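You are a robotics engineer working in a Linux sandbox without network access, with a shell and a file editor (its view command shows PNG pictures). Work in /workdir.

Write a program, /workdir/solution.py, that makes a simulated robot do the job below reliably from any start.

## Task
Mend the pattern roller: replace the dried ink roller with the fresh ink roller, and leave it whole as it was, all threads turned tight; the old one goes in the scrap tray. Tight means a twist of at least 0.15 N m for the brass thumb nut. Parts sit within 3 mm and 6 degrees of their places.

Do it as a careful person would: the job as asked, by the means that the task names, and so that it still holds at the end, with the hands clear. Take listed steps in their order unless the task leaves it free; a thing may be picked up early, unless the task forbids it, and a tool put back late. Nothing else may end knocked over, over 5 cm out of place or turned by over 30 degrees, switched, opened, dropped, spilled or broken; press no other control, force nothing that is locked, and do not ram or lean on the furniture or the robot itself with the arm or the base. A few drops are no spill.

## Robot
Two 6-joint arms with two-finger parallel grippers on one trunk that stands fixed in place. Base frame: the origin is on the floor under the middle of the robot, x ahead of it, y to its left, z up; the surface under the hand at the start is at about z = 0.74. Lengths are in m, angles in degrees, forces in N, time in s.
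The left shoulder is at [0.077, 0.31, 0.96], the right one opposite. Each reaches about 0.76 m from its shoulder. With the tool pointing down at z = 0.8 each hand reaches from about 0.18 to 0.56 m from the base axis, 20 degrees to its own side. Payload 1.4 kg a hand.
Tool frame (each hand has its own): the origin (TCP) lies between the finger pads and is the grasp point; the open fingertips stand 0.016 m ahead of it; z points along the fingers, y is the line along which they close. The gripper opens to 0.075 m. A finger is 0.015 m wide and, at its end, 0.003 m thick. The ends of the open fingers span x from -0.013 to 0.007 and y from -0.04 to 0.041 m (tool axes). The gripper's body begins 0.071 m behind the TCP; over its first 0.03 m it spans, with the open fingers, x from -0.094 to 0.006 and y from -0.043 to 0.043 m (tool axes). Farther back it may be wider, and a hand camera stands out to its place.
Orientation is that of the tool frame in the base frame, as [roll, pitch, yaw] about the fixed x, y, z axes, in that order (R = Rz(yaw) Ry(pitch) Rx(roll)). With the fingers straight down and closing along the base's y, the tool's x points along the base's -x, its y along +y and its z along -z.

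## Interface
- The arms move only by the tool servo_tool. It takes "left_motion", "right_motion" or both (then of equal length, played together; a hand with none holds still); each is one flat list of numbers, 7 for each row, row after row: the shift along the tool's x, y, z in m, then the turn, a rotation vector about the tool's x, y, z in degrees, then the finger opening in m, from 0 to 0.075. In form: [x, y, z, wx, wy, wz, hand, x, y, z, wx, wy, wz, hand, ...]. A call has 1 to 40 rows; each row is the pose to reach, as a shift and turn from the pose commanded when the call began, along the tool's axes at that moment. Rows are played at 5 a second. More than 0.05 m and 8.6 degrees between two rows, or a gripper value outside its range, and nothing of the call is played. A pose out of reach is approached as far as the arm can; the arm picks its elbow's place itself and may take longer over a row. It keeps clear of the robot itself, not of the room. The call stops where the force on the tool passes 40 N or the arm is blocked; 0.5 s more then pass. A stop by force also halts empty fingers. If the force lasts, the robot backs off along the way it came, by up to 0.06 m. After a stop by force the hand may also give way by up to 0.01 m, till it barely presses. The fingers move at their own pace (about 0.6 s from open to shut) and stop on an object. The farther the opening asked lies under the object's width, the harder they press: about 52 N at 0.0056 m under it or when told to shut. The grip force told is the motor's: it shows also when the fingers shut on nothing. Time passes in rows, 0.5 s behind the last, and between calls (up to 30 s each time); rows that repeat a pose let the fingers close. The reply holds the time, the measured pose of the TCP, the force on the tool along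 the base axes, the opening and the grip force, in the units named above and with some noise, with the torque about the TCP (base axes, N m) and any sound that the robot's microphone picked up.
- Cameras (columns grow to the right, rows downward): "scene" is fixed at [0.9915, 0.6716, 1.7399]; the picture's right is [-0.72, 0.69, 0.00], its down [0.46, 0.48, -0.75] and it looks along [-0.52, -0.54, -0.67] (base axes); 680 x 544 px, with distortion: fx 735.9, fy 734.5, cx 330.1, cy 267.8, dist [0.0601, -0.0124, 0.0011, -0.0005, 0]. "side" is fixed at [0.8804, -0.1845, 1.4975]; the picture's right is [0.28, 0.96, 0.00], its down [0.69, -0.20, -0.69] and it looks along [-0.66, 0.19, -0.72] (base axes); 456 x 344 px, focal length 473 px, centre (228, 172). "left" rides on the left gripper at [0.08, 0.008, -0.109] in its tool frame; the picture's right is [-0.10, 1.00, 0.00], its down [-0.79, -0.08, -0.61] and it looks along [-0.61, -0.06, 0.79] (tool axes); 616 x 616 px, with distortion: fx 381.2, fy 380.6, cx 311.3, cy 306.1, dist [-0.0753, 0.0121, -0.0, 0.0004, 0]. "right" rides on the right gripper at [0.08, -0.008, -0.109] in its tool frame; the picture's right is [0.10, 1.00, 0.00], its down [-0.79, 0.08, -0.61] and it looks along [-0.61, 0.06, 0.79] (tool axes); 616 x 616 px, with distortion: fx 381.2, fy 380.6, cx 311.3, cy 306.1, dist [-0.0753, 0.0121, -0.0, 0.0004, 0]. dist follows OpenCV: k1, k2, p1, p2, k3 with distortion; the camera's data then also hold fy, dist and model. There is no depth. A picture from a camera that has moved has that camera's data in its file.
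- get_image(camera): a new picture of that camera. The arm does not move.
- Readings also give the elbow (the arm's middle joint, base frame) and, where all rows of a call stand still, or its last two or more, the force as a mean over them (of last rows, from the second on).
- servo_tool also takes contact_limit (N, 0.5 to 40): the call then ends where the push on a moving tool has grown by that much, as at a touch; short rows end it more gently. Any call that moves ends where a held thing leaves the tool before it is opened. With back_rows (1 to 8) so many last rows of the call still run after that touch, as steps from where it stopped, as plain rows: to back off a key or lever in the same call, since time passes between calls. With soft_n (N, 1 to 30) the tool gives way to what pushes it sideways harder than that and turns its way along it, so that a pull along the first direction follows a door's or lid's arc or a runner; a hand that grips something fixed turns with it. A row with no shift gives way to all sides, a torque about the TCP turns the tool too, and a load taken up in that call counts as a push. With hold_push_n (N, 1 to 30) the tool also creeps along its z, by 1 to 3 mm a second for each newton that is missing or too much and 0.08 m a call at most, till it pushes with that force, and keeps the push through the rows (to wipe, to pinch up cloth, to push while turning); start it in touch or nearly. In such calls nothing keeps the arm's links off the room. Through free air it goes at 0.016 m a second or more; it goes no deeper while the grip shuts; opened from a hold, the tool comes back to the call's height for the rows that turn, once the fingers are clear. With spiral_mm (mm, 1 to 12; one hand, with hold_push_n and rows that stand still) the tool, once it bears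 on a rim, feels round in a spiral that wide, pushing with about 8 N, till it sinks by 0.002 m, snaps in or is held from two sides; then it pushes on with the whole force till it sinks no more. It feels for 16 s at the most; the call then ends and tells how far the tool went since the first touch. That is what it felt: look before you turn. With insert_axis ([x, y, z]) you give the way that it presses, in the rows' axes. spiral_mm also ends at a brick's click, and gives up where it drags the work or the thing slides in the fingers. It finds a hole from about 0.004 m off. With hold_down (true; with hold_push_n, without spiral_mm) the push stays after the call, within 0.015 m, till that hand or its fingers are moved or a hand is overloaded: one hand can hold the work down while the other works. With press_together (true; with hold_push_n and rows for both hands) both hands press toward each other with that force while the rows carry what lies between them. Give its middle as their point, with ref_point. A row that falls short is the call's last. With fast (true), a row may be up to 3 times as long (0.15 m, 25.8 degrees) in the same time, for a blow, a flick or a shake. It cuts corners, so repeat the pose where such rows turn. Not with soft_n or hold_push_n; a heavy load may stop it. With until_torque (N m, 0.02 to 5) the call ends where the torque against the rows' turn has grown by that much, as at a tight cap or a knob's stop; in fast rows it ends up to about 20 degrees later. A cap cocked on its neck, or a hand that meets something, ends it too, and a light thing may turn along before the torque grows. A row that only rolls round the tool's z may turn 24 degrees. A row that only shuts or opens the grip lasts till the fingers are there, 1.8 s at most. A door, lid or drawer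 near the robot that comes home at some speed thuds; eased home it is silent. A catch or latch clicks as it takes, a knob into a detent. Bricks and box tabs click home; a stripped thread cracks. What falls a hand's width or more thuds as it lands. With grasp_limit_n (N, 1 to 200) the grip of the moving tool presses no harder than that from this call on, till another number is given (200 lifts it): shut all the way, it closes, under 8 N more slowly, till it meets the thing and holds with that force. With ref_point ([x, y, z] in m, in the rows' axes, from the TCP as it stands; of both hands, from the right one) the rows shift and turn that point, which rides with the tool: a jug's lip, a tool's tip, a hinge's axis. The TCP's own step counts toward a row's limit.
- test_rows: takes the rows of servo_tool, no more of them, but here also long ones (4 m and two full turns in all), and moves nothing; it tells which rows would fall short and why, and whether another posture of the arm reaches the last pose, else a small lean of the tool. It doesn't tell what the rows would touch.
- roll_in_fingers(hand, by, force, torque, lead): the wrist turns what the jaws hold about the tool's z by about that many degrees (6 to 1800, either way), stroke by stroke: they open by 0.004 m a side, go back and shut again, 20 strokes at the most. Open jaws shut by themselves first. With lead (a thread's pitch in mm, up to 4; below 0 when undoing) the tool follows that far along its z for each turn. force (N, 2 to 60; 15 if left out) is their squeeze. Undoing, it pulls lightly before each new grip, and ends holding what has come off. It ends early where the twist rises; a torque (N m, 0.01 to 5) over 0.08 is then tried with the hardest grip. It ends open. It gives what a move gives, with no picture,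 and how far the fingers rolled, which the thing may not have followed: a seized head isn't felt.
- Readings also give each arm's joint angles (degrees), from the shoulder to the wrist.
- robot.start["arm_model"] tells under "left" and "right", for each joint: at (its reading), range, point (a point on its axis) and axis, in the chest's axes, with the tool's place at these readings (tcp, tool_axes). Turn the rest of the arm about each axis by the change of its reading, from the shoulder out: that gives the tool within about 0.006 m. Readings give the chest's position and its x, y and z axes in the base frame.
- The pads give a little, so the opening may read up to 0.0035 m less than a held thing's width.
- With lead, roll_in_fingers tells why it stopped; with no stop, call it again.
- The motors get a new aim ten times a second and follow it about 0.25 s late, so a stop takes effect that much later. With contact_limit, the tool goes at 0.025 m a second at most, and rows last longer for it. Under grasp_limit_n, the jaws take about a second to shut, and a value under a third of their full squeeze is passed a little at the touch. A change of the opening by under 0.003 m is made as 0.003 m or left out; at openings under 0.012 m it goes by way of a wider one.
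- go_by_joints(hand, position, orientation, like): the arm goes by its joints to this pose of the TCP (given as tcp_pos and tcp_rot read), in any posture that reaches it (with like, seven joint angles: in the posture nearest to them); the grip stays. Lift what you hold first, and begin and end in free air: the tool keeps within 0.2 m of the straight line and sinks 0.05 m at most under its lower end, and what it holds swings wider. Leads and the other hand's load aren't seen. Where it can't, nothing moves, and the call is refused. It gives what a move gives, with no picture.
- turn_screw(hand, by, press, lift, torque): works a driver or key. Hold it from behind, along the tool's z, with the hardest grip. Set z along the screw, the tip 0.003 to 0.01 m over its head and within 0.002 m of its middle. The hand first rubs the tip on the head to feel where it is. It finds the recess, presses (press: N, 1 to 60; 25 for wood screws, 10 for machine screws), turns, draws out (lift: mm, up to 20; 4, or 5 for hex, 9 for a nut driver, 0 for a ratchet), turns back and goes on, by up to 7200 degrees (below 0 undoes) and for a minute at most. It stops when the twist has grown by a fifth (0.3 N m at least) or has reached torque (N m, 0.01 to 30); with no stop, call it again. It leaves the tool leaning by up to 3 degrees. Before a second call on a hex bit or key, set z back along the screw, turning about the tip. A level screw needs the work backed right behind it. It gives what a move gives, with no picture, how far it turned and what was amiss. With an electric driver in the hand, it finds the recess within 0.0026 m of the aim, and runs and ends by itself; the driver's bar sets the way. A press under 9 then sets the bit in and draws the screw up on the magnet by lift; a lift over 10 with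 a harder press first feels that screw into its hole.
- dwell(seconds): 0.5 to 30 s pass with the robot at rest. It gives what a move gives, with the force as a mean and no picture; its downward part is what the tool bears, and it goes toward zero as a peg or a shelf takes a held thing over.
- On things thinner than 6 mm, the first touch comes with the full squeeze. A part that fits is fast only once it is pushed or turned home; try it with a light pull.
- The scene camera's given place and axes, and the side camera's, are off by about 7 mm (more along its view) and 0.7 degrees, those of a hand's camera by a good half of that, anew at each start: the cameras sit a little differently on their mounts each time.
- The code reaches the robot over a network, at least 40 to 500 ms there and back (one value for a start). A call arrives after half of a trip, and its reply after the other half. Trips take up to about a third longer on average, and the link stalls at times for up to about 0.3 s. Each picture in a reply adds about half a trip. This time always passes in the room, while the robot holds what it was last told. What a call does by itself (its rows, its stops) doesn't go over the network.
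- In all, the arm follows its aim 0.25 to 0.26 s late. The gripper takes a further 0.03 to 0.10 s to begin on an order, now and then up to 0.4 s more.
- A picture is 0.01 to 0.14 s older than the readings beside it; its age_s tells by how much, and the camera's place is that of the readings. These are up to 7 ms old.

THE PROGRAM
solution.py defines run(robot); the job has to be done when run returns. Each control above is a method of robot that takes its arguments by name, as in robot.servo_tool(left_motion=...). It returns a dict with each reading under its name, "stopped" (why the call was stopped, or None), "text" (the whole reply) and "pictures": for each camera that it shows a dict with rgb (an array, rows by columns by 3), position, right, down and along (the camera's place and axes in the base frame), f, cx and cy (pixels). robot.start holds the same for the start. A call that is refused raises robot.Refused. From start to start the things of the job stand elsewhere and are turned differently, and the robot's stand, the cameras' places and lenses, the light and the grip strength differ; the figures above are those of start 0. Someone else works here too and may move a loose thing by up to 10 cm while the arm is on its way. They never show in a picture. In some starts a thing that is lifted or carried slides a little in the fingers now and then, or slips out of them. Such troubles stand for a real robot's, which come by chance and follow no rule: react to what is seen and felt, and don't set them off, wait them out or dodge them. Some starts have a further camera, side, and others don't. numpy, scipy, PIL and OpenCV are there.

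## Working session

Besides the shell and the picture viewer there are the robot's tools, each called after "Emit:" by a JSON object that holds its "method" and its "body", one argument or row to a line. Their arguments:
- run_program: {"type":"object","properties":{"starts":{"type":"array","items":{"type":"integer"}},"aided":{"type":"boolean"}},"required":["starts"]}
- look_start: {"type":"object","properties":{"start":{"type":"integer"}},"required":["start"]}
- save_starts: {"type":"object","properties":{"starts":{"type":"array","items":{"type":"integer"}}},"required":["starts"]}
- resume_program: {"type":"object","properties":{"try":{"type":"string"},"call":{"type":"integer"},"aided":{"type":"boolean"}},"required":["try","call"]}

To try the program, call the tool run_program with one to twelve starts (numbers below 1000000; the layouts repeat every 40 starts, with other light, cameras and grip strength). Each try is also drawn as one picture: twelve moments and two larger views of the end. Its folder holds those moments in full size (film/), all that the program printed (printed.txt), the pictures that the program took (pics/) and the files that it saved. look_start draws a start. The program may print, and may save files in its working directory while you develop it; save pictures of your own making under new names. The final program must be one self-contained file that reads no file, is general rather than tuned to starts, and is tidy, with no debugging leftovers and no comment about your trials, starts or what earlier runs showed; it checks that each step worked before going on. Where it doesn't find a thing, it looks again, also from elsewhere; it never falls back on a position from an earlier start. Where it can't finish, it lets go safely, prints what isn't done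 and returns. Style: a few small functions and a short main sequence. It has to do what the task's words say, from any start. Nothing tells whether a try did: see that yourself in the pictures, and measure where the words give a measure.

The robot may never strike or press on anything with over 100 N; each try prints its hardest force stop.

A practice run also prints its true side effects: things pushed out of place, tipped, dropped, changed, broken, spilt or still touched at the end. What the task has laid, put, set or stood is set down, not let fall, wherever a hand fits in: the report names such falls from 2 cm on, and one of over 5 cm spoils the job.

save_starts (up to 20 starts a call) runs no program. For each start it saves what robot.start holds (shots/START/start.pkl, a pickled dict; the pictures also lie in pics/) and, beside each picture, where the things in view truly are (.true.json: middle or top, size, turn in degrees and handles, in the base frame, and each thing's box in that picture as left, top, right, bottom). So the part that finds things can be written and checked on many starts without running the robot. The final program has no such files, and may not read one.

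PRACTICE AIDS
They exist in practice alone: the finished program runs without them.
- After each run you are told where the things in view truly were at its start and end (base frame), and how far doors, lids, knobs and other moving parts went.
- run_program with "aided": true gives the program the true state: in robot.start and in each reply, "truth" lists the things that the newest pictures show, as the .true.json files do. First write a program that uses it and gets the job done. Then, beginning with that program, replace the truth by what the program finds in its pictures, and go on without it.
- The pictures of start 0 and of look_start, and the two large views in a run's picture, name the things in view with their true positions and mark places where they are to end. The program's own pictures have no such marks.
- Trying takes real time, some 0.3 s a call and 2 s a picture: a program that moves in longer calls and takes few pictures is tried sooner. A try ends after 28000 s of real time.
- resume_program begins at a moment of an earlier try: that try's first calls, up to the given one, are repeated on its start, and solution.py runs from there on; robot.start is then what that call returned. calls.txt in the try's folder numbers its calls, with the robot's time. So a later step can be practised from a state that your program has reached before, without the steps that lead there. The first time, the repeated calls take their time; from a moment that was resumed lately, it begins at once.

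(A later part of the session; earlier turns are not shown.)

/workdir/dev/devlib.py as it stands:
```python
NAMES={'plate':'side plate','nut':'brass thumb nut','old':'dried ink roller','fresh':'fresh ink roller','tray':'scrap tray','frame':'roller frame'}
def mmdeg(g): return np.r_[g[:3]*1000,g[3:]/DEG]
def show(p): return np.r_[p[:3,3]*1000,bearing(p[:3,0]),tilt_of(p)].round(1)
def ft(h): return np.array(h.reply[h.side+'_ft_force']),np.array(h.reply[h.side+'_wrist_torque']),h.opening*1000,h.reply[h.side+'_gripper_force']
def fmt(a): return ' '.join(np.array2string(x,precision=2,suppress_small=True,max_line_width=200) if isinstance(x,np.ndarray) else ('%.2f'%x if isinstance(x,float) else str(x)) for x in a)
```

```bash
cd /workdir; ls; ls dev; wc -l dev/p_*.py; cat dev/mk.sh; cat dev/p_geom.py dev/p_model.py
```

```text
dev
pics
runs
shots
solution.py
start0
tab.py
v
ba.py
ba2.py
base.py
common.py
devlib.py
e1.py
e2.py
e3.py
e4.py
e5.py
e6.py
fing.pkl
geo.py
kin.py
last.sh
load.py
mk.sh
model0.py
mont.py
old_geom.py
old_hand.py
old_model.py
old_track.py
p_bench.py
p_geom.py
p_hand.py
p_job.py
p_model.py
p_plan.py
p_track.py
par.sh
rec.py
sum.py
t1.py
t10.py
t11.py
t12.py
t13.py
t14.py
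t15.py
t16.py
t17.py
t18.py
t19.py
t2.py
t20.py
t21.py
t22.py
t23.py
t3.py
t4.py
t5.py
t6.py
t7.py
t8.py
t9.py
views.pkl
vis0.py
x1.py
x2.py
  154 dev/p_bench.py
   80 dev/p_geom.py
  210 dev/p_hand.py
  420 dev/p_job.py
  102 dev/p_model.py
  128 dev/p_plan.py
  211 dev/p_track.py
 1305 total
cd /workdir/dev; cat p_geom.py p_track.py p_model.py p_hand.py p_bench.py p_plan.py p_job.py $1 devlib.py rec.py > ../solution.py; cd ..; python3 -c "import solution"
from collections import namedtuple
from contextlib import suppress

import cv2
import numpy as np
from scipy.ndimage import gaussian_filter1d
from scipy.spatial import ConvexHull
from scipy.spatial.transform import Rotation

MM = 0.001
DEG = np.pi / 180
UP = np.array([0.0, 0.0, 1.0])
HERE = np.eye(4)
inv = np.linalg.inv
norm = np.linalg.norm


class Trouble(Exception):
    """A step that can't be finished."""


class Slip(Exception):
    """The load has left the fingers."""


# ---------------------------------------------------------------- poses

def turn(vector):
    return cv2.Rodrigues(np.asarray(vector, float))[0]


def turn_of(matrix):
    return Rotation.from_matrix(matrix[:3, :3]).as_rotvec()


def pose(place=(0, 0, 0), axes=np.eye(3)):
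    matrix = np.eye(4)
    matrix[:3, :3], matrix[:3, 3] = axes, place
    return matrix


def standing(place, yaw=0.0, tilt=0.0):
    return pose(place, turn(UP * yaw * DEG) @ turn([0, tilt * DEG, 0]))


def apply(matrix, points):
    return np.asarray(points) @ matrix[:3, :3].T + matrix[:3, 3]


def twist(step, pivot):
    """The motion that shifts by step[:3] and turns by step[3:], in the axes of the pivot pose."""
    return pivot @ pose(step[:3], turn(step[3:])) @ inv(pivot)


def shifted(place, step):
    return pose(place[:3, 3] + step[:3], turn(step[3:]) @ place[:3, :3])


def gap(goal, now):
    """The step by which one pose is shifted to another."""
    return np.r_[goal[:3, 3] - now[:3, 3], turn_of(goal[:3, :3] @ now[:3, :3].T)]


def raised(place, height):
    return pose(UP * height) @ place


def bearing(vector):
    return np.arctan2(vector[1], vector[0]) / DEG


def tilt_of(place):
    return np.arccos(min(abs(place[2, 2]), 1)) / DEG


def spread(*values):
    """Expected errors: three shifts in mm and three turns in degrees."""
    return np.array(values) * np.repeat([MM, DEG], 3)


# ---------------------------------------------------------------- the things, in the work frame
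# Its origin lies on the board's top under the ink roller's axle, y runs from handle to wheel.
# Shapes are given in mm.

TEAL, PURPLE, RED = np.array([[-1, 0.5, 0.5], [0, -1.2, 1.2], [1, -0.5, -0.5]])
WOOD, BROWN, BRASS = np.array([[1.7, 1.7, -3.4], [1.2, -0.2, -2], [0, 1.2, -1.2]])
WHITE, DARK, SHADE = np.array([[-0.6, 1, 0], [-0.4, -0.4, -0.4], [0, -1, -1]])
MAUVE = np.array([-1.5, -1, 1.3])


def prism(outline, low, high):
    return np.vstack([np.c_[outline, np.full(len(outline), z)] for z in (low, high)]) * MM


def box(x0, x1, y0, y1, low, high):
    return prism([(x0, y0), (x1, y0), (x1, y1), (x0, y1)], low, high)


def arc(radius, x=0, y=0, start=0, end=352.5):
    angles = np.arange(start, end + 1, 7.5) * DEG
    return np.c_[x + radius * np.cos(angles), y + radius * np.sin(angles)]


def lathe(*rings, y=0):
    """A round shape from pairs of radius and height."""
    return np.vstack([prism(arc(radius, 0, y), height - 0.01, height) for radius, height in rings])


def roller(paint):
    body = lathe(*((radius, side * z) for side in (-1, 1) for radius, z in ((14.5, 11.1), (13.3, 12.3), (7, 12.7))))
    return [Solid(body, paint), *(Solid(lathe((radius, z)), colour) for z in (-12.75, 12.75)
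                                  for radius, colour in ((7.1, -1.5 * DARK), (4.35, DARK)))]


BENCH_TOP, TABLE = 0.74, -9 * MM
STUD, WHEEL = -44.7, 43.9
CHEEK = np.vstack([arc(8, 8, 51.7, 0, 90), arc(8, -8, 51.7, 90, 180), arc(16, 0, -48.7, 180, 360)])
SQUARE = np.vstack([arc(12, 30.7 * x, 30.7 * y, start, start + 90)
                    for x, y, start in ((1, 1, 0), (-1, 1, 90), (-1, -1, 180), (1, -1, 270))])
POSTS = {"nut": Solid(lathe((3.1, 36), (3.1, 51), (2, 52.8), y=STUD), -TEAL),
         "fresh": Solid(lathe((4.05, 6), (4.05, 35)), -TEAL)}
SHAPES = {
    "board": [Solid(box(-160, 39.7, -271.2, 168.8, -9, 0), WOOD, 0.3),
              Solid(prism(arc(3.5, -80.3, 119.2), 0, 11), BROWN, 2),
              *(Solid(box(-115.3, -65.5, y, y + 6.7, 0, 7.7), BROWN) for y in (-74.9, 5.4)),
              *(Solid(box(x, x + 7.7, y, y + 17.6, 0, 7.4), BROWN) for x in (-24.4, 16.7) for y in (-55.3, 33.1))],
    "frame": [Solid(lathe((25.2, 33.5), y=WHEEL), WHITE), Solid(lathe((28.5, 8), (28.5, 33), y=WHEEL)),
              Solid(prism(CHEEK, 0, 6), TEAL, 0.5), Solid(box(-13, 13, -58.8, -32.5, 6, 36)),
              Solid(box(-13, 13, -156, -58, 8, 34)), Solid(box(-10, 10, 59, 68, 0, 7.4)), *POSTS.values(),
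              *(Solid(lathe((2.5, 34), (2.5, 41.5), (1.5, 43.5), y=y)) for y in (0, WHEEL))],
    "plate": [Solid(prism(CHEEK, -3, 3), TEAL),
              *(Solid(lathe((radius, 3), y=y), SHADE, 2) for radius, y in ((3.45, STUD), (3, 0), (3, WHEEL)))],
    "nut": [Solid(lathe((7, -5), (11.1, -3.4), (11.9, -2.6), (11.9, 4.2), (11.1, 5)), BRASS),
            Solid(lathe((3.23, 5.02)), DARK)],
    "old": roller(MAUVE),
    "fresh": roller(PURPLE),
    "tray": [Solid(np.vstack([prism(SQUARE * 0.95, -12, -11), prism(SQUARE, 8.5, 9.5)]), RED, hollow=True),
             Solid(prism(SQUARE * 0.9, -12, -8)),
             *(Solid(box(*sides, 4, 9.5)) for near in (-42, 38)
               for sides in ((near, near + 4, -35, 35), (-35, 35, near, near + 4)))],
}
# Middle and range of log(r / g), log(b / g) and brightness.
COLOURS = {"plate": ([-1.2, 0, -0.3], [0.55, 0.4, 3]), "nut": ([0.3, -1.1, -0.4], [0.35, 0.42, 3]),
           "old": ([0.1, 0.1, -0.55], [0.14, 0.16, 0.45]), "fresh": ([0.5, 0.9, -1], [0.5, 0.55, 3]),
           "tray": ([1.5, -0.1, -1], [0.55, 0.4, 3])}
HALF = {name: abs(shapes[0].points).max(0) for name, shapes in SHAPES.items()}
SEATS = {"plate": pose(UP * 39 * MM), "nut": pose(np.array([0, STUD, 47.3]) * MM),
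         "old": pose(UP * 21 * MM), "fresh": pose(UP * 21 * MM)}
ROUND = ("nut", "old", "fresh")


def placed(places):
    return [(solid, place) for name, place in places.items() for solid in SHAPES[name]]


class Relief:
    """The height of all that stands on the bench, on a millimetre grid."""

    def __init__(self, places):
        levels = np.full((1200, 1200), TABLE, np.float32)
        corners = [apply(place, solid.points) for solid, place in placed(places) if not solid.hollow]
        for points in sorted(corners, key=lambda points: points[:, 2].max()):
            cv2.fillConvexPoly(levels, cv2.convexHull(self.cells(points)), points[:, 2].max())
        self.levels = {0: levels}

    @staticmethod
    def cells(points):
        return (points[..., :2] / MM + 600).round().clip(0, 1199).astype(np.int32)

    def over(self, points, margin=0):
        """How high the points stand over what lies within `margin` mm of them."""
        if margin not in self.levels:
            patch = cv2.getStructuringElement(cv2.MORPH_ELLIPSE, (2 * margin + 1, 2 * margin + 1))
            self.levels[margin] = cv2.dilate(self.levels[0], patch)
        u, v = self.cells(points).T
        return (points[:, 2] - self.levels[margin][v, u]).min()

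    def room(self, points):
        """The free space beside the points, in mm."""
        return next((margin for margin in (8, 5, 3, 1) if self.over(points, margin) > 0), 0)
```

```bash
cd /workdir; cat dev/p_track.py
```

```text
# ---------------------------------------------------------------- fitting shapes to pictures

class Solid:
    """A convex shape. `paint` weighs log(r, g, b) so that the shape stands out by about 1."""

    def __init__(self, points, paint=None, weight=1.0, hollow=False):
        self.points, self.paint, self.weight, self.hollow = np.array(points, float), paint, weight, hollow
        self.faces = np.unique(ConvexHull(self.points).equations.round(7), axis=0)
        random = np.random.default_rng(0)
        ends, share = self.points[random.integers(len(points), size=(2, 200))], random.random((200, 1))
        self.cloud = np.vstack([self.points, ends[0] * share + ends[1] * (1 - share)])

    def rim(self, place, eye):
        """Pairs of corner numbers round the outline, as seen from above."""
        rays = apply(place, self.points) - eye
        flat = rays[:, :2] / np.maximum(-rays[:, 2:], MM)
        ring = ConvexHull(flat).vertices
        return np.c_[ring, np.roll(ring, -1)]

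    def hides(self, place, eye, points):
        eye, points = apply(inv(place), eye), apply(inv(place), points)
        depth = points @ self.faces[:, :3].T + self.faces[:, 3] + 0.3 * MM
        rate = (eye - points) @ self.faces[:, :3].T + 1e-12
        cross = -depth / rate
        enter = np.where(rate < 0, cross, 0).max(1)
        return np.maximum(enter, 0) < np.where(rate > 0, cross, 1).min(1)


class Picture:
    """One picture with its lens; `place` is the camera's pose in the frame one works in."""

    def __init__(self, data):
        self.rgb = data["rgb"].astype(np.float32)
        self.log = np.log(cv2.GaussianBlur(self.rgb, (0, 0), 0.8) + 12)
        self.focus = np.array([data["f"], data.get("fy", data["f"])])
        self.centre = np.array([data["cx"], data["cy"]])
        self.dist = np.array(data.get("dist", np.zeros(5)), float)
        axes = np.array([data["right"], data["down"], data["along"]]).T
        self.place = pose(data["position"], Rotation.from_matrix(axes).as_matrix())
        self.free = np.ones(self.rgb.shape[:2], np.uint8)

    def pixels(self, points):
        local = apply(inv(self.place), points)
        x, y = np.moveaxis(local[..., :2] / np.maximum(local[..., 2:], MM), -1, 0).clip(-1.5, 1.5)
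        k1, k2, p1, p2, k3 = self.dist
        r = x * x + y * y
        gain = 1 + r * (k1 + r * (k2 + r * k3))
        bent = [x * gain + 2 * p1 * x * y + p2 * (r + 2 * x * x),
                y * gain + p1 * (r + 2 * y * y) + 2 * p2 * x * y]
        return np.stack(bent, -1) * self.focus + self.centre

    def on_level(self, pixels, height):
        """Where the rays through these pixels meet a level plane."""
        flat = (np.reshape(pixels, (-1, 1, 2)) - self.centre) / self.focus
        flat = cv2.undistortPoints(flat, np.eye(3), self.dist).reshape(-1, 2)
        rays = np.c_[flat, np.ones(len(flat))] @ self.place[:3, :3].T
        eye = self.place[:3, 3]
        return eye + rays * ((height - eye[2]) / np.minimum(rays[:, 2], -0.02))[:, None]

    def shows(self, pixels, margin=4):
        size = np.array(self.free.shape[::-1])
        u, v = np.clip(pixels, 0, size - 1).astype(int).T
        return ((pixels > margin) & (pixels < size - 1 - margin)).all(1) & (self.free[v, u] > 0)

    def blobs(self, colour, height):
        """Middle, bearing and spread on a level plane of the largest patches of this colour."""
        red, green, blue = np.moveaxis(self.log, -1, 0)
        tones = np.stack([red - green, blue - green, green - np.percentile(green, 75)], -1)
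        like = (norm((tones - colour[0]) / colour[1], axis=2) < 1) & (self.free > 0)
        _, labels, stats, _ = cv2.connectedComponentsWithStats(like.astype(np.uint8))
        for label in 1 + np.argsort(-stats[1:, 4])[:12]:
            if stats[label, 4] >= 12:
                points = self.on_level(np.argwhere(labels == label)[:, ::-1], height)
                sizes, axes = np.linalg.eigh(np.cov(points[:, :2].T))
                yield points.mean(0), bearing(axes[:, 1]), np.sqrt(sizes[1])

    def mask(self, points, margin=3):
        """Leaves out the part of the picture that these points span."""
        hull = cv2.convexHull(self.pixels(points).round().astype(np.int32))
        cv2.fillConvexPoly(self.free, hull, 0)
        cv2.polylines(self.free, [hull], True, 0, 2 * margin)

    @staticmethod
    def read(image, pixels):
        u, v = np.moveaxis(pixels.astype(np.float32), -1, 0)
        return cv2.remap(image, u, v, cv2.INTER_LINEAR, borderMode=cv2.BORDER_REPLICATE)


class Outline:
    """Points along the visible outline of placed solids, with their outward normals in a picture."""

    def __init__(self, picture, solids, others=(), spacing=3.0):
        eye, rows = picture.place[:3, 3], []
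        for number, (solid, place) in enumerate(solids):
            if solid.paint is None:
                continue
            pairs = solid.rim(place, eye)
            a, b = apply(place, solid.points[pairs.T])
            length = norm(b - a, axis=1) / norm((a + b) / 2 - eye, axis=1) * picture.focus[0]
            ends = np.r_[0, np.cumsum(length)]
            at = np.arange(spacing / 2, ends[-1], spacing)
            side = np.searchsorted(ends, at) - 1
            share = (at - ends[side]) / length[side]
            along = (b - a)[side]
            rows.append(np.c_[a[side] + along * share[:, None], along / norm(along, axis=1)[:, None],
                              np.tile([*solid.paint, solid.weight, number], (len(at), 1)),
                              pairs[side], share])
        rows = np.vstack(rows)
        rows = rows[picture.shows(picture.pixels(rows[:, :3]))]
        for solid, place in [*solids, *others]:
            if len(rows) and not solid.hollow:
                rows = rows[~solid.hides(place, eye, rows[:, :3])]
        self.points, self.paint, self.weight = rows[:, :3], rows[:, 6:9], rows[:, 9]
        self.number, self.source = rows[:, 10].astype(int), rows[:, 11:]
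        self.pixels = picture.pixels(self.points)
        along = picture.pixels(self.points + rows[:, 3:6] * 1e-5) - self.pixels
        self.normal = np.c_[-along[:, 1], along[:, 0]] / (norm(along, axis=1)[:, None] + 1e-12)
        self.picture = picture

    def slopes(self, pivot):
        """How far each point moves outward, in pixels, for each part of a twist about the pivot."""
        moved = [self.picture.pixels(apply(twist(step, pivot), self.points)) for step in np.eye(6) * 1e-5]
        return np.einsum("knc,nc->nk", moved - self.pixels, self.normal) / 1e-5

    def across(self, image, offsets):
        pixels = self.pixels[:, None] + self.normal[:, None] * offsets[..., None]
        return self.picture.read(image, pixels)

    def contrast(self, reach):
        """How much each place across the outline looks like the solid's edge, from 0 to 1."""
        offsets = np.arange(-reach - 2.0, reach + 3)
        level = np.einsum("ntc,nc->nt", self.across(self.picture.log, offsets), self.paint)
        free = self.across(self.picture.free, offsets)
        return ((level[:, :-4] - level[:, 4:]) * free[:, :-4] * free[:, 4:] * 1.5 - 0.2).clip(0, 1)

    def edges(self):
        """The edge's offset at each point to a fraction of a pixel, and how clear that edge is."""
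        offsets = np.arange(-5, 5.1, 0.5)
        strip = gaussian_filter1d(self.across(self.picture.rgb, offsets), 1.2, axis=1)
        level = np.einsum("ntc,nc->nt", np.log(strip + 12), self.paint)
        change = strip[:, 2:] - strip[:, :-2]
        strength = norm(change, axis=2) * ((level[:, :-4] - level[:, 4:]) * 3).clip(0, 1)[
            :, np.r_[0, :len(offsets) - 4, -1]]
        rows = np.arange(len(strip))
        best = 3 + (strength * np.exp(-(offsets[1:-1] / 4) ** 2))[:, 3:-3].argmax(1)
        a, b, c = (norm(change[rows, best + k], axis=1) for k in (-1, 0, 1))
        shift = ((a - c) / np.minimum(2 * (a - 2 * b + c), -1e-6)).clip(-1, 1)
        drop = level[rows, best - 3] - level[rows, best + 5]
        return offsets[best + 1] + shift * 0.5, (drop * 3 - 0.5).clip(0, 1)


def search(outline, slopes, spread, reach):
    """The twist that lays the outline best on edges up to `reach` pixels away."""
    score = outline.contrast(reach) * outline.weight[:, None]
    rows, random = np.arange(len(score)), np.random.default_rng(0)
    best, width = np.zeros((1, len(spread))), reach / 4
    bend = slopes.T @ (slopes * outline.weight[:, None]) / outline.weight.sum()
    while width > 0.8:
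        smooth = np.pad(gaussian_filter1d(score, width, axis=1), ((0, 0), (1, 1)))
        root = np.linalg.cholesky(inv(bend / (1.3 * width) ** 2 + np.diag(spread ** -2.0)))
        for _ in range(3):
            tries = best[random.integers(len(best), size=300)] + random.normal(size=(300, len(spread))) @ root.T
            tries = np.vstack([best, tries])
            where = (tries @ slopes.T + reach + 1.5).clip(0, 2 * reach + 2).astype(int)
            value = smooth[rows, where].sum(1) * np.exp(-0.01 * ((tries / spread) ** 2).sum(1))
            best = tries[np.argsort(-value)[:12]]
        width /= 1.7
    return best[0]


class Fit:
    """Moves bodies till their outlines lie on a picture's edges.

    A body is (placed solids, pivot pose, spread); the first one carries the others along.
    `motions` are the results, `match` is the share of the outline that found its edge.
    """

    def __init__(self, picture, bodies, reach=0, others=()):
        self.bodies, self.motions = bodies, [HERE] * len(bodies)
        self.owner = np.repeat(np.arange(len(bodies)), [len(body[0]) for body in bodies])
        self.spread = np.concatenate([body[2] for body in bodies]) + 1e-7
        for span, cut in [(reach, 0), (reach // 3, 0), (0, 3.0), (0, 1.8), (0, 1.2)]:
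            if not cut and span < 4:
                continue
            totals = [self.motions[0]] + [self.motions[0] @ motion for motion in self.motions[1:]]
            solids = [(solid, total @ place) for total, body in zip(totals, bodies) for solid, place in body[0]]
            self.outline = outline = Outline(picture, solids, others, 4.0 if span else 2.5)
            if len(outline.points) < 8:
                self.match = self.seen = 0
                return
            slopes = np.hstack([outline.slopes(total @ body[1]) * (self.owner[outline.number, None] * k == k * k)
                                for k, (total, body) in enumerate(zip(totals, bodies))])
            steps = search(outline, slopes, self.spread, span) if span else self.refine(slopes, cut)
            self.motions = [motion @ twist(step, body[1])
                            for motion, step, body in zip(self.motions, steps.reshape(-1, 6), bodies)]

    def refine(self, slopes, cut):
        so_far = np.concatenate([gap(inv(body[1]) @ motion @ body[1], HERE)
                                 for motion, body in zip(self.motions, self.bodies)])
        offset, clear = self.outline.edges()
        step = np.zeros(len(so_far))
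        for _ in range(6):
            miss = offset - slopes @ step
            weight = self.outline.weight * clear * (1 - (miss / cut).clip(-1, 1) ** 2) ** 2
            bend = slopes.T @ (slopes * weight[:, None]) + np.diag(self.spread ** -2.0)
            step = np.linalg.solve(bend, slopes.T @ (weight * offset) - so_far / self.spread ** 2)
        self.found = (abs(miss) < 1.2) & (clear > 0.3)
        self.match, self.seen = self.found.mean(), self.found.sum()
        return step
```

```bash
cd /workdir; cat dev/p_hand.py
```

```text
# ---------------------------------------------------------------- the hands

JOINTS = [0, 1, 3, 4, 5, 6]
MOUNTS = {"left": pose([0.08, 0.008, -0.1094], turn(np.array([-28.43, -31.38, 91.76]) * DEG)),
          "right": pose([0.08, -0.008, -0.1094], turn(np.array([-30.56, -27.73, 81.09]) * DEG))}
FINGER = np.array([(-32.09, 1.14, -16.14), (-17.22, 0.13, 0.37), (-4.6, 0.15, 14.4), (5.81, 0.17, 14.34),
                   (6.42, 2.71, 14.49), (6.64, 7.55, -13.21), (6.76, 20.94, -45.44),
                   (7, 30, -65), (-45, 2, -60), (-6, 0, 16), (-6, 3, 16), (6.5, 0, 16), (6.5, 3, 16)]) * MM
FINGER_CLOUD = Solid(FINGER).cloud
BODY_CLOUD = np.vstack([Solid(box(-94, 8, -50, 50, -130, -68)).cloud,
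                        apply(MOUNTS["left"], Solid(box(-30, 30, -24, 24, -30, 4)).cloud)])
PINCH = np.array([-1, 0, 9.5]) * MM


def tool(point, yaw, lean):
    """The tool's pose with the pinch at this point; it leans about the line the fingers close along."""
    axes = standing(point, yaw, -lean)[:3, :3] @ np.diag([-1.0, 1, -1])
    return pose(point - axes @ PINCH, axes)


def yaw_of(place):
    return bearing(np.cross(place[:3, 1], UP))


def fingers(opening, points=FINGER):
    return [(points + [0, opening / 2, 0]) * [1, sign, 1] for sign in (1, -1)]


def width_of(name, play=0.0):
    return 2 * (HALF[name][0] + play)


def gripper(*openings):
    return np.vstack([BODY_CLOUD, *(part for opening in openings for part in fingers(opening, FINGER_CLOUD))])


def between(start, end, share):
    """A pose on the straight way between two, with the hand never turned through its back."""
    swing = UP * (yaw_of(end) - yaw_of(start)) * DEG
    rest = turn_of(turn(-swing) @ end[:3, :3] @ start[:3, :3].T)
    axes = turn(swing * share) @ turn(rest * share) @ start[:3, :3]
    return pose(apply(start, PINCH) * (1 - share) + apply(end, PINCH) * share - axes @ PINCH, axes)


class FingerEdge:
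    """A finger's outline as the hand's camera sees it."""
    paint, weight, hollow = DARK, 1.0, True

    def __init__(self, points):
        self.points = points[:7][::-1] if points[0, 1] > 0 else points[:7]

    def rim(self, place, eye):
        return np.c_[0:6, 1:7]


class Linkage:
    """One arm's joints, for telling what it reaches."""

    def __init__(self, start, side):
        model = start["arm_model"][side]
        chest = pose(start["chest position"], np.transpose(start["chest axes"]))
        self.rest, self.range = np.radians(model["at"])[JOINTS], np.radians(model["range"])[JOINTS]
        self.points = apply(chest, np.array(model["point"])[JOINTS])
        self.axes = np.array(model["axis"])[JOINTS] @ chest[:3, :3].T
        self.axes /= norm(self.axes, axis=1)[:, None]
        self.tool = chest @ pose(model["tcp"], Rotation.from_matrix(np.transpose(model["tool_axes"])).as_matrix())

    def forward(self, angles):
        motion, axes, points = HERE, [], []
        for axis, point, angle in zip(self.axes, self.points, angles - self.rest):
            axes.append(motion[:3, :3] @ axis)
            points.append(apply(motion, point))
            motion = motion @ twist(np.r_[0, 0, 0, axis * angle], pose(point))
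        place = motion @ self.tool
        return place, np.c_[np.cross(axes, place[:3, 3] - points), axes].T

    def spare(self, goal):
        """Degrees left to the nearest joint limit or to a stretched elbow; below 0 if out of reach."""
        angles, scale = self.rest, np.repeat([1, 0.2], 3)
        for _ in range(14):
            place, slopes = self.forward(angles)
            miss, slopes = gap(goal, place) * scale, slopes * scale[:, None]
            if norm(miss) < 0.3 * MM:
                room = np.r_[angles - self.range[:, 0], self.range[:, 1] - angles] / DEG
                return min(room.min(), (angles[2] / DEG - 25) / 2)
            step = np.linalg.solve(slopes.T @ slopes + 1e-4 * np.eye(6), slopes.T @ miss)
            angles = np.clip(angles + step * min(1, 0.6 / abs(step).max()), *self.range.T)
        return -1.0


class Hand:
    """One hand. `read` is its pose by the motors, `error` what its camera adds to that, `aim` its command."""

    def __init__(self, bench, side):
        self.bench, self.robot, self.side, self.reply = bench, bench.robot, side, bench.robot.start
        self.linkage = Linkage(self.reply, side)
        self.mount, self.error = MOUNTS[side], np.zeros(6)
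        self.sent, self.grip, self.checked = bench.work @ self.read, self.opening, None
        self.load, self.hold = None, HERE

    @property
    def read(self):
        axes = Rotation.from_euler("xyz", self.reply[self.side + "_tcp_rot"], degrees=True).as_matrix()
        return inv(self.bench.work) @ pose(self.reply[self.side + "_tcp_pos"], axes)

    @property
    def place(self):
        return shifted(self.read, self.error)

    @property
    def aim(self):
        return inv(self.bench.work) @ self.sent

    @property
    def home(self):
        return inv(self.bench.work) @ tool(np.array([0.24, 0.4 if self.side == "left" else -0.4, 0.96]), 0, 0)

    @property
    def opening(self):
        return min(self.reply[self.side + "_opening"], 0.075)

    @property
    def torque(self):
        return self.reply[self.side + "_wrist_torque"][2]

    def holds(self, name):
        return -4.5 * MM < self.opening - width_of(name) < 3.5 * MM

    def command(self, place):
        return shifted(place, -self.error)

    def spare(self, place):
        return self.linkage.spare(self.bench.work @ self.command(place))

    def play(self, aims, **options):
        """Runs the command through these poses; False if the call was cut short."""
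        rows = []
        for aim in aims:
            step = inv(self.aim) @ aim
            rows += [*step[:3, 3], *turn_of(step) / DEG, self.grip]
        self.reply = self.robot.servo_tool(**{self.side + "_motion": [float(v) for v in rows]}, **options)
        short = self.reply["stopped"] or any("out of reach" in key for key in self.reply)
        aim = self.read if short else aims[-1]
        if "row's line" in str(short):
            path = [self.aim, *aims]
            path = [between(a, b, share) for a, b in zip(path, path[1:]) for share in np.linspace(0, 1, 9)]
            aim = min(path, key=lambda place: norm(gap(place, self.read)[:3]))
        self.sent = self.bench.work @ aim
        if short: note('   short',[v[:150] for k,v in self.reply.items() if k=='stopped' and v or 'out of reach' in k],*ft(self))  #D
        if self.load and not self.holds(self.load):
            raise Slip
        return not short

    def steer(self, aim, speed=0.1, rest=3, **options):
        """Eases the command along a straight line to this one."""
        step = gap(aim, self.aim)
        angle = max(norm(step[3:]) / DEG, abs(yaw_of(aim) - yaw_of(self.aim)))
        count = int(np.ceil(1.6 * max(norm(step[:3]) * 5 / speed, angle / 7.5, 0.5)))
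        shares = (1 - np.cos(np.arange(1, count + 1) * np.pi / count)) / 2
        aims = [between(self.aim, aim, share) for share in shares] + [aim] * rest
        return all(self.play(aims[at:at + 40], **options) for at in range(0, len(aims), 40))

    def go(self, place, **options):
        return self.steer(self.command(place), **options)

    def rise(self, height, **options):
        return self.steer(raised(self.aim, height), **options)

    def swoop(self, aim):
        """Lifts a little and comes down steadily on this command; joints that start from rest stick and jump."""
        lift = [raised(between(self.aim, aim, share), share * 11 * MM) for share in (0.3, 0.7, 1, 1)]
        self.play(lift + [raised(aim, height * MM) for height in (9.5, 7.5, 5.5, 3.5, 1.5, 0, 0, 0)])

    def settle(self, place, within, tries):
        """Corrects the command till the hand has come to rest near this place."""
        for _ in range(tries):
            miss = gap(place, self.place)
            if norm(miss[:3]) < within and norm(miss[3:]) < 20 * within:
                return
            self.steer(shifted(self.aim, 0.5 * miss))

    def set_grip(self, opening, force=None):
        self.grip = opening
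        self.play([self.aim] * (5 if force else 3), **({"grasp_limit_n": force} if force else {}))

    def picture(self):
        picture = Picture(self.robot.get_image(camera=self.side)["pictures"][self.side])
        picture.place = self.mount
        return picture

    def calibrate(self):
        """Finds how the camera sits on the gripper from the outline of the fingers."""
        edges = [(FingerEdge(points), HERE) for points in fingers(self.opening)]
        fit = Fit(self.picture(), [(edges, self.mount, spread(5, 5, 5, 0.15, 0.15, 0.15))], 36)
        note('calibrate',self.side,fit.match,mmdeg(gap(inv(fit.motions[0]) @ self.mount,self.mount)))  #D
        if fit.match > 0.7:
            self.mount = inv(fit.motions[0]) @ self.mount
        return fit.match > 0.7

    def view(self):
        """A picture placed in the work frame, with the gripper masked out."""
        picture = self.picture()
        for points in fingers(self.opening):
            cv2.fillPoly(picture.free, [picture.pixels(points[:9]).round().astype(np.int32)], 0)
        picture.free[400:] = 0
        picture.free = cv2.erode(picture.free, np.ones((7, 7), np.uint8))
        picture.place = self.place @ self.mount
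        return picture
```

```bash
cd /workdir; cat dev/p_bench.py
```

```text
# ---------------------------------------------------------------- finding things

def find_board(picture, level):
    """The work frame in the picture's own frame, found from the teal side plate."""
    solids, best = placed({"board": HERE, "frame": HERE, **{name: SEATS[name] for name in ("plate", "nut")}}), (0, None)
    for middle, axis, size in picture.blobs(COLOURS["plate"], level + 33 * MM):
        for yaw in (axis - 90, axis + 90) if 18 * MM < size < 55 * MM else ():
            guess = standing(middle, yaw) @ pose(np.array([0, 5, -33]) * MM)
            reach = int(picture.focus[0] * 0.025 / norm(middle - picture.place[:3, 3]))
            fit = Fit(picture, [([(solid, guess @ place) for solid, place in solids], guess,
                                 spread(10, 10, 5, 2, 2, 5))], reach)
            if fit.seen > 60 and fit.match > max(0.5, best[0]):
                best = fit.match, fit.motions[0] @ guess
    note('board',best[0])  #D
    return best[1]


def upended(name, place):
    """The same pose of a thing that is alike both ways up, with its z not pointing down."""
    if place[2, 2] < 0:
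        place = place @ standing((0, 0, 0), 0, 180)
    return standing(place[:3, 3], bearing(place[:3, 2]), tilt_of(place)) if name in ROUND else place


def on_frame(point):
    return abs(point[0]) < 32 * MM and -160 * MM < point[1] < 80 * MM


class Bench:
    """What is known of the work: `mounted` parts are placed on the frame, `loose` ones on the bench."""

    def __init__(self, robot):
        self.robot, self.frame, self.loose = robot, HERE, {}
        self.mounted = {name: SEATS[name] for name in ("old", "plate", "nut")}
        self.cameras = [name for name in ("scene", "side") if name in robot.start["pictures"]]
        self.work = pose([0.42, 0, BENCH_TOP - TABLE])
        self.hands = [Hand(self, side) for side in ("left", "right")]

    def places(self, *without):
        places = {"board": HERE, "frame": self.frame, **self.loose,
                  **{name: self.frame @ seat for name, seat in self.mounted.items()}}
        return {name: place for name, place in places.items() if name not in without}

    def register(self, picture, pivot, doubt, slack=1):
        """Places the picture by the board and the frame; the frame has some play in its cleats."""
        frame, others = self.places("board", *self.loose, *ROUND), self.places("board", "frame", "plate")
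        for scale in (doubt, 2 * doubt + 1):
            fit = Fit(picture, [(placed({"board": HERE}), pivot, scale * spread(1.5, 1.5, 1.5, 0.5, 0.5, 0.5)),
                                (placed(frame), self.frame, slack * spread(0.6, 0.8, 0, 0, 0, 0.4))],
                      int(8 * scale), placed({**others, **self.loose}))
            note('   fit',scale,fit.match,fit.seen)  #D
            if fit.match > 0.55 and fit.seen > 40:
                picture.place, self.frame = inv(fit.motions[0]) @ picture.place, fit.motions[1] @ self.frame
                return True
        return False

    def look(self, hand):
        """A picture of the hand's camera; it also tells where the hand, the frame and the load are."""
        picture = hand.view()
        if hand.load:
            self.check_load(hand, picture)
        step = gap(hand.read, hand.checked)
        ok = False  #D
        if self.register(picture, hand.place, min(1 + norm(step[:3]) * 15 + norm(step[3:]), 3)):
            hand.error, hand.checked = gap(picture.place @ inv(hand.mount), hand.read), hand.read
            ok = True  #D
        note('look' if ok else 'BLIND',hand.side,mmdeg(hand.error),'pinch',apply(hand.place,PINCH)*1000,'frame',mmdeg(gap(self.frame,HERE))[[0,1,5]]); keep(self,hand,picture)  #D
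        return picture

    def check_load(self, hand, picture):
        """Follows a thing that slides in the fingers, and masks it out of the picture."""
        solids, pivot = placed({hand.load: hand.place @ hand.hold}), hand.place @ pose(PINCH)
        fits = [Fit(picture, [(solids, pivot, spread(0.5 * scale, 0.4, 0.5 * scale, 0.5, 1.5 * scale, 0.5))], 4 * scale)
                for scale in (1, 6)]
        fit = fits[int(fits[1].match > fits[0].match + 0.05)]
        if fit.match > 0.55:
            hand.hold = inv(hand.place) @ fit.motions[0] @ hand.place @ hand.hold
        note('   load',hand.load,fits[0].match,fits[1].match,fit.seen,mmdeg(gap(inv(pivot)@fit.motions[0]@pivot,HERE)),'tilt',tilt_of(hand.place@hand.hold))  #D
        picture.mask(apply(hand.place @ hand.hold, SHAPES[hand.load][0].points))

    def fit(self, picture, name, guess, doubt, reach=0.0):
        """How well a thing's outline fits up to `reach` from this guess, and its pose there."""
        reach = int(min(picture.focus[0] * reach / norm(guess[:3, 3] - picture.place[:3, 3]), 40))
        fit = Fit(picture, [(placed({name: guess}), pose(guess[:3, 3]), doubt)], reach, placed(self.places(name)))
        return fit.match * (fit.seen > 12), fit.motions[0] @ guess

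    def measure(self, picture, name, guess, reach):
        """Fits a loose thing; what is about level is set on its support."""
        match, place = self.fit(picture, name, guess, spread(6, 6, 4, 8, 8, 10), reach)
        place = upended(name, place)
        if match < 0.45:
            return 0, place
        relief, level = Relief(self.places(name)), standing(place[:3, 3], bearing(place[:3, 0]))
        drop = relief.over(apply(level, SHAPES[name][0].cloud * [0.7, 0.7, 1]))
        if tilt_of(place) < 20 and abs(drop) < 10 * MM:
            level[:3, 3] = picture.on_level(picture.pixels(place[:3, 3]), place[2, 3] - drop)[0]
            firm = self.fit(picture, name, level, spread(2, 2, 0, 0, 0, 3))
            if firm[0] > match - 0.1:
                return firm
        return match * (drop < 25 * MM and place[2, 3] > TABLE - 10 * MM) * 0.95, place

    def track(self, picture, name):
        """Whether a loose thing is still about where it was; its pose is brought up to date."""
        match, place = self.measure(picture, name, self.loose[name], 8 * MM) if name in self.loose else (0, None)
        if name in self.loose: note('   track',name,match,show(place),truth(self,name))  #D
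        if match > 0.6:
            self.loose[name] = place
        return match > 0.6

    def spot(self, picture, name):
        """Whether a loose thing shows anywhere in the picture; its pose is brought up to date."""
        best, size = (0.6, None), HALF[name].max()
        blobs = [*picture.blobs(COLOURS[name], HALF[name][2]),
                 *(blob for blob in picture.blobs(COLOURS[name], 45 * MM) if on_frame(blob[0]))]
        for middle, axis, width in blobs:
            if norm(middle) > 0.5 or not 0.3 * size < width < 1.3 * size:
                continue
            turns = {"plate": [(axis - 90, 0), (axis + 90, 0)], "tray": [(yaw, 0) for yaw in (0, 22, 45, 67)]}
            for yaw, tilt in turns.get(name, [(0, 0)] + [(yaw, 90) for yaw in range(0, 180, 30)]):
                best = max(best, self.measure(picture, name, standing(middle, yaw, tilt), 15 * MM), key=lambda x: x[0])
        if best[1] is not None:
            self.loose[name] = best[1]
            note('   spot',name,best[0],show(best[1]),truth(self,name))  #D
        return best[1] is not None

    def seated(self, picture, name, seat, rise=1.5 * MM):
        """Whether a part is on its pins, within `rise` of this seat; it then counts as mounted."""
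        match, place = self.fit(picture, name, self.frame @ seat, spread(0.3, 0.3, 2, 0.5, 0.5, 0.3), 3 * MM)
        off = gap(place, self.frame @ seat)
        note('   seated',name,match,mmdeg(off),'z',place[2,3]*1000,truth(self,name),truth(self,'frame'))  #D
        if match < 0.55 or norm(off[:2]) > 1.5 * MM or abs(off[2]) > rise or tilt_of(place) > 2.5:
            return False
        self.loose.pop(name, None)
        self.mounted[name] = raised(seat, off[2] * (name == "nut"))
        return True

    def frame_lifted(self, hand):
        """Whether the frame has come up with the hand's load."""
        picture = hand.view()
        self.check_load(hand, picture)
        frame = placed(self.places("board", *self.loose, *ROUND))
        fit = Fit(picture, [(frame, self.frame, spread(1, 1, 4, 1.5, 1.5, 1))], 16, placed(self.places("frame", "plate")))
        stud = apply(self.frame, SEATS["nut"][:3, 3])
        note('   lifted?',fit.match,(apply(fit.motions[0], stud)-stud)*1000,truth(self,hand.load),truth(self,'frame'))  #D
        return (apply(fit.motions[0], stud) - stud)[2] > 2.5 * MM

    def overlook(self, camera):
        """A picture of a fixed camera, placed in the work frame."""
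        picture = Picture(self.robot.get_image(camera=camera)["pictures"][camera])
        picture.place = inv(self.work) @ picture.place
        self.register(picture, HERE, 3, slack=0)
        return picture
```

```bash
cd /workdir; cat dev/p_plan.py
```

```text
# ---------------------------------------------------------------- choosing how to take and to put

LEANS = (15, 22, 29, 36)
YAWS = range(-150, 151, 20)
BARS = np.array([-90, -30, 10.7]) * MM
Way = namedtuple("Way", "yaw lean depth last_lean askew")
Plan = namedtuple("Plan", "hand way put goal")


def gripper_round(name):
    return gripper(width_of(name), width_of(name, 6 * MM))


def grasp(name, place, way, relief):
    """The tool's pose round a thing, its tips `depth` under the middle or as low as there is room."""
    if name == "plate":
        take = place @ tool(np.array([0, -2 * MM, 0]), way.yaw, way.lean)
    else:
        square = (bearing(place[:3, 2]) - way.yaw + 90) % 180 - 90
        take = tool(place[:3, 3], way.yaw + square * (tilt_of(place) > 6), way.lean)
    points = apply(take, gripper_round(name))
    depth = place[2, 3] - points[:, 2].min()
    lift = max(depth - way.depth, 1.2 * MM - relief.over(points, 1))
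    return raised(take, lift), depth - lift


def ways_to_take(name, place):
    """Each way with the lean that then sets the thing upright, and the tilt that is left."""
    tilted = name in ROUND and tilt_of(place) > 6
    axis = bearing(place[:3, 2])
    depths = {"plate": (5.5, 1.8), "nut": (3.6,)}.get(name, (7 if tilted else 5,))
    for yaw in (-90, 90) if name == "plate" else (axis, axis % 360 - 180) if tilted else YAWS:
        for lean in (-28, -15, 0, *LEANS) if tilted else LEANS:
            upright = lean + tilted * tilt_of(place) * np.cos((axis - yaw) * DEG)
            upright = (upright + 90) % 180 - 90
            last = np.clip(upright, -28, 36)
            yield from (Way(yaw, lean, depth * MM, last, abs(upright - last))
                        for depth in depths if abs(upright - last) < 34)


def ease(hand, name, place, relief):
    """How much reach and room a hand has to spare at this pose; below 0 where it lacks one."""
    room = relief.room(apply(place, gripper_round(name)))
    spare = hand.spare(raised(place, 15 * MM)) - 2.5 if room else -1
    return -1 if spare < 0 else min(spare, 10) + room


def carrying(name, hold, put, goal):
    """The tool's pose, turned about as `put`, that brings a held thing to its goal."""
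    if name == "plate":
        return goal @ inv(hold)
    axis = upended(name, put @ hold)[:3, 2]
    axes = turn(np.cross(axis, UP) * (axis[2] > 0.98)) @ put[:3, :3]
    return pose(goal[:3, 3] - axes @ hold[:3, 3], axes)


def choose(bench, name, goals):
    """The best plan for moving a thing to the first goal that can be reached; None if there is none."""
    place, relief, takes = bench.places()[name], Relief(bench.places(name)), []
    for way in ways_to_take(name, place):
        take, depth = grasp(name, place, way, relief)
        for hand in bench.hands if depth > 1.5 * MM else ():
            merit = ease(hand, name, take, relief)
            if merit >= 0:
                takes.append((merit - 0.25 * (abs(way.lean - 15) + way.askew) + 2 * depth / MM, hand, way, take))
    for goal in goals:
        plans, known = [], {}
        for merit, hand, way, take in sorted(takes, key=lambda row: -row[0])[:60]:
            for yaw in YAWS if name in ROUND else (way.yaw,):
                put = carrying(name, inv(take) @ place, tool(UP, yaw, way.last_lean), raised(goal, way.askew * MM / 5))
                key = hand, yaw, way[1:], round(take[2, 3] / MM)
                if key not in known:
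                    known[key] = ease(hand, name, put, relief)
                if known[key] >= 0:
                    score = merit + known[key] - 0.02 * abs(yaw_of(put) - yaw_of(take)) - 0.005 * abs(yaw)
                    plans.append((score, Plan(hand, way, put, goal)))
        if plans:
            p=max(plans, key=lambda row: row[0]); note('plan',name,p[1].hand.side,np.array(p[1].way)*[1,1,1000,1,1],'put',yaw_of(p[1].put),tilt_of(p[1].put),show(goal),(round(float(p[0])),))  #D
            return max(plans, key=lambda row: row[0])[1]
    return None


def resting_places(bench, name):
    """Free places on the board for a thing, the handiest first; the plate goes on its two bars."""
    taken = bench.places(name)
    grid = [np.array([x, y, HALF[name][2] / MM]) * MM for x in range(-140, -39, 10) for y in range(-230, 141, 10)]
    if name == "plate":
        spots = [BARS + np.array([x, y, 0]) * MM for x in (0, 8, -8) for y in (0, -10, 10)]
        spots += sorted(grid, key=lambda spot: norm(spot - BARS))
    else:
        spots = sorted(grid, key=lambda spot: norm(spot - SEATS[name][:3, 3]))
        if "plate" in bench.mounted:
            taken["plate"] = pose(BARS)
    relief, margin = Relief(taken), 6 if name == "plate" else 20
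    return [pose(spot) for spot in spots if relief.over(SHAPES[name][0].cloud + spot, margin) > -0.5 * MM][:16]


def choose_strokes(bench):
    """The hand, lean and range of yaws that turn the nut farthest at a stroke."""
    point, relief, options = bench.places()["nut"][:3, 3] + UP * 8 * MM, Relief(bench.places("nut")), []
    for hand in bench.hands:
        for lean in LEANS:
            yaws = [yaw for yaw in range(-120, 121, 10) if hand.spare(tool(point, yaw, lean)) > 5
                    and relief.room(apply(tool(point, yaw, lean), BODY_CLOUD)) > 5]
            span = min(10 * len(yaws) - 10, 180)
            if span > 30:
                options.append((span - 2 * lean + len(yaws), (hand, lean, np.mean(yaws) + np.array([-span, span]) / 2)))
    if not options:
        raise Trouble("neither hand reaches the thumb nut")
    o=max(options, key=lambda row: row[0])[1]; note('strokes',o[0].side,*o[1:])  #D
    return max(options, key=lambda row: row[0])[1]


def choose_view(point, hands):
    """A hand and its pose from which its camera looks down on this point from well above."""
    for lean, distance in ((0, 0.27), (15, 0.25), (30, 0.25), (-15, 0.3)):
        views = []
        for hand in hands:
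            for yaw in (0, -30, 30, -60, 60):
                place = tool(point, yaw, lean)
                place[:3, 3] += point - apply(place @ hand.mount, np.array([0, -0.4, 0.92]) * distance)
                views.append((min(hand.spare(place), 12) - abs(yaw) / 30, hand, place))
        merit, hand, place = max(views, key=lambda row: row[0])
        if merit > 4:
            return hand, place
    return None, None
```

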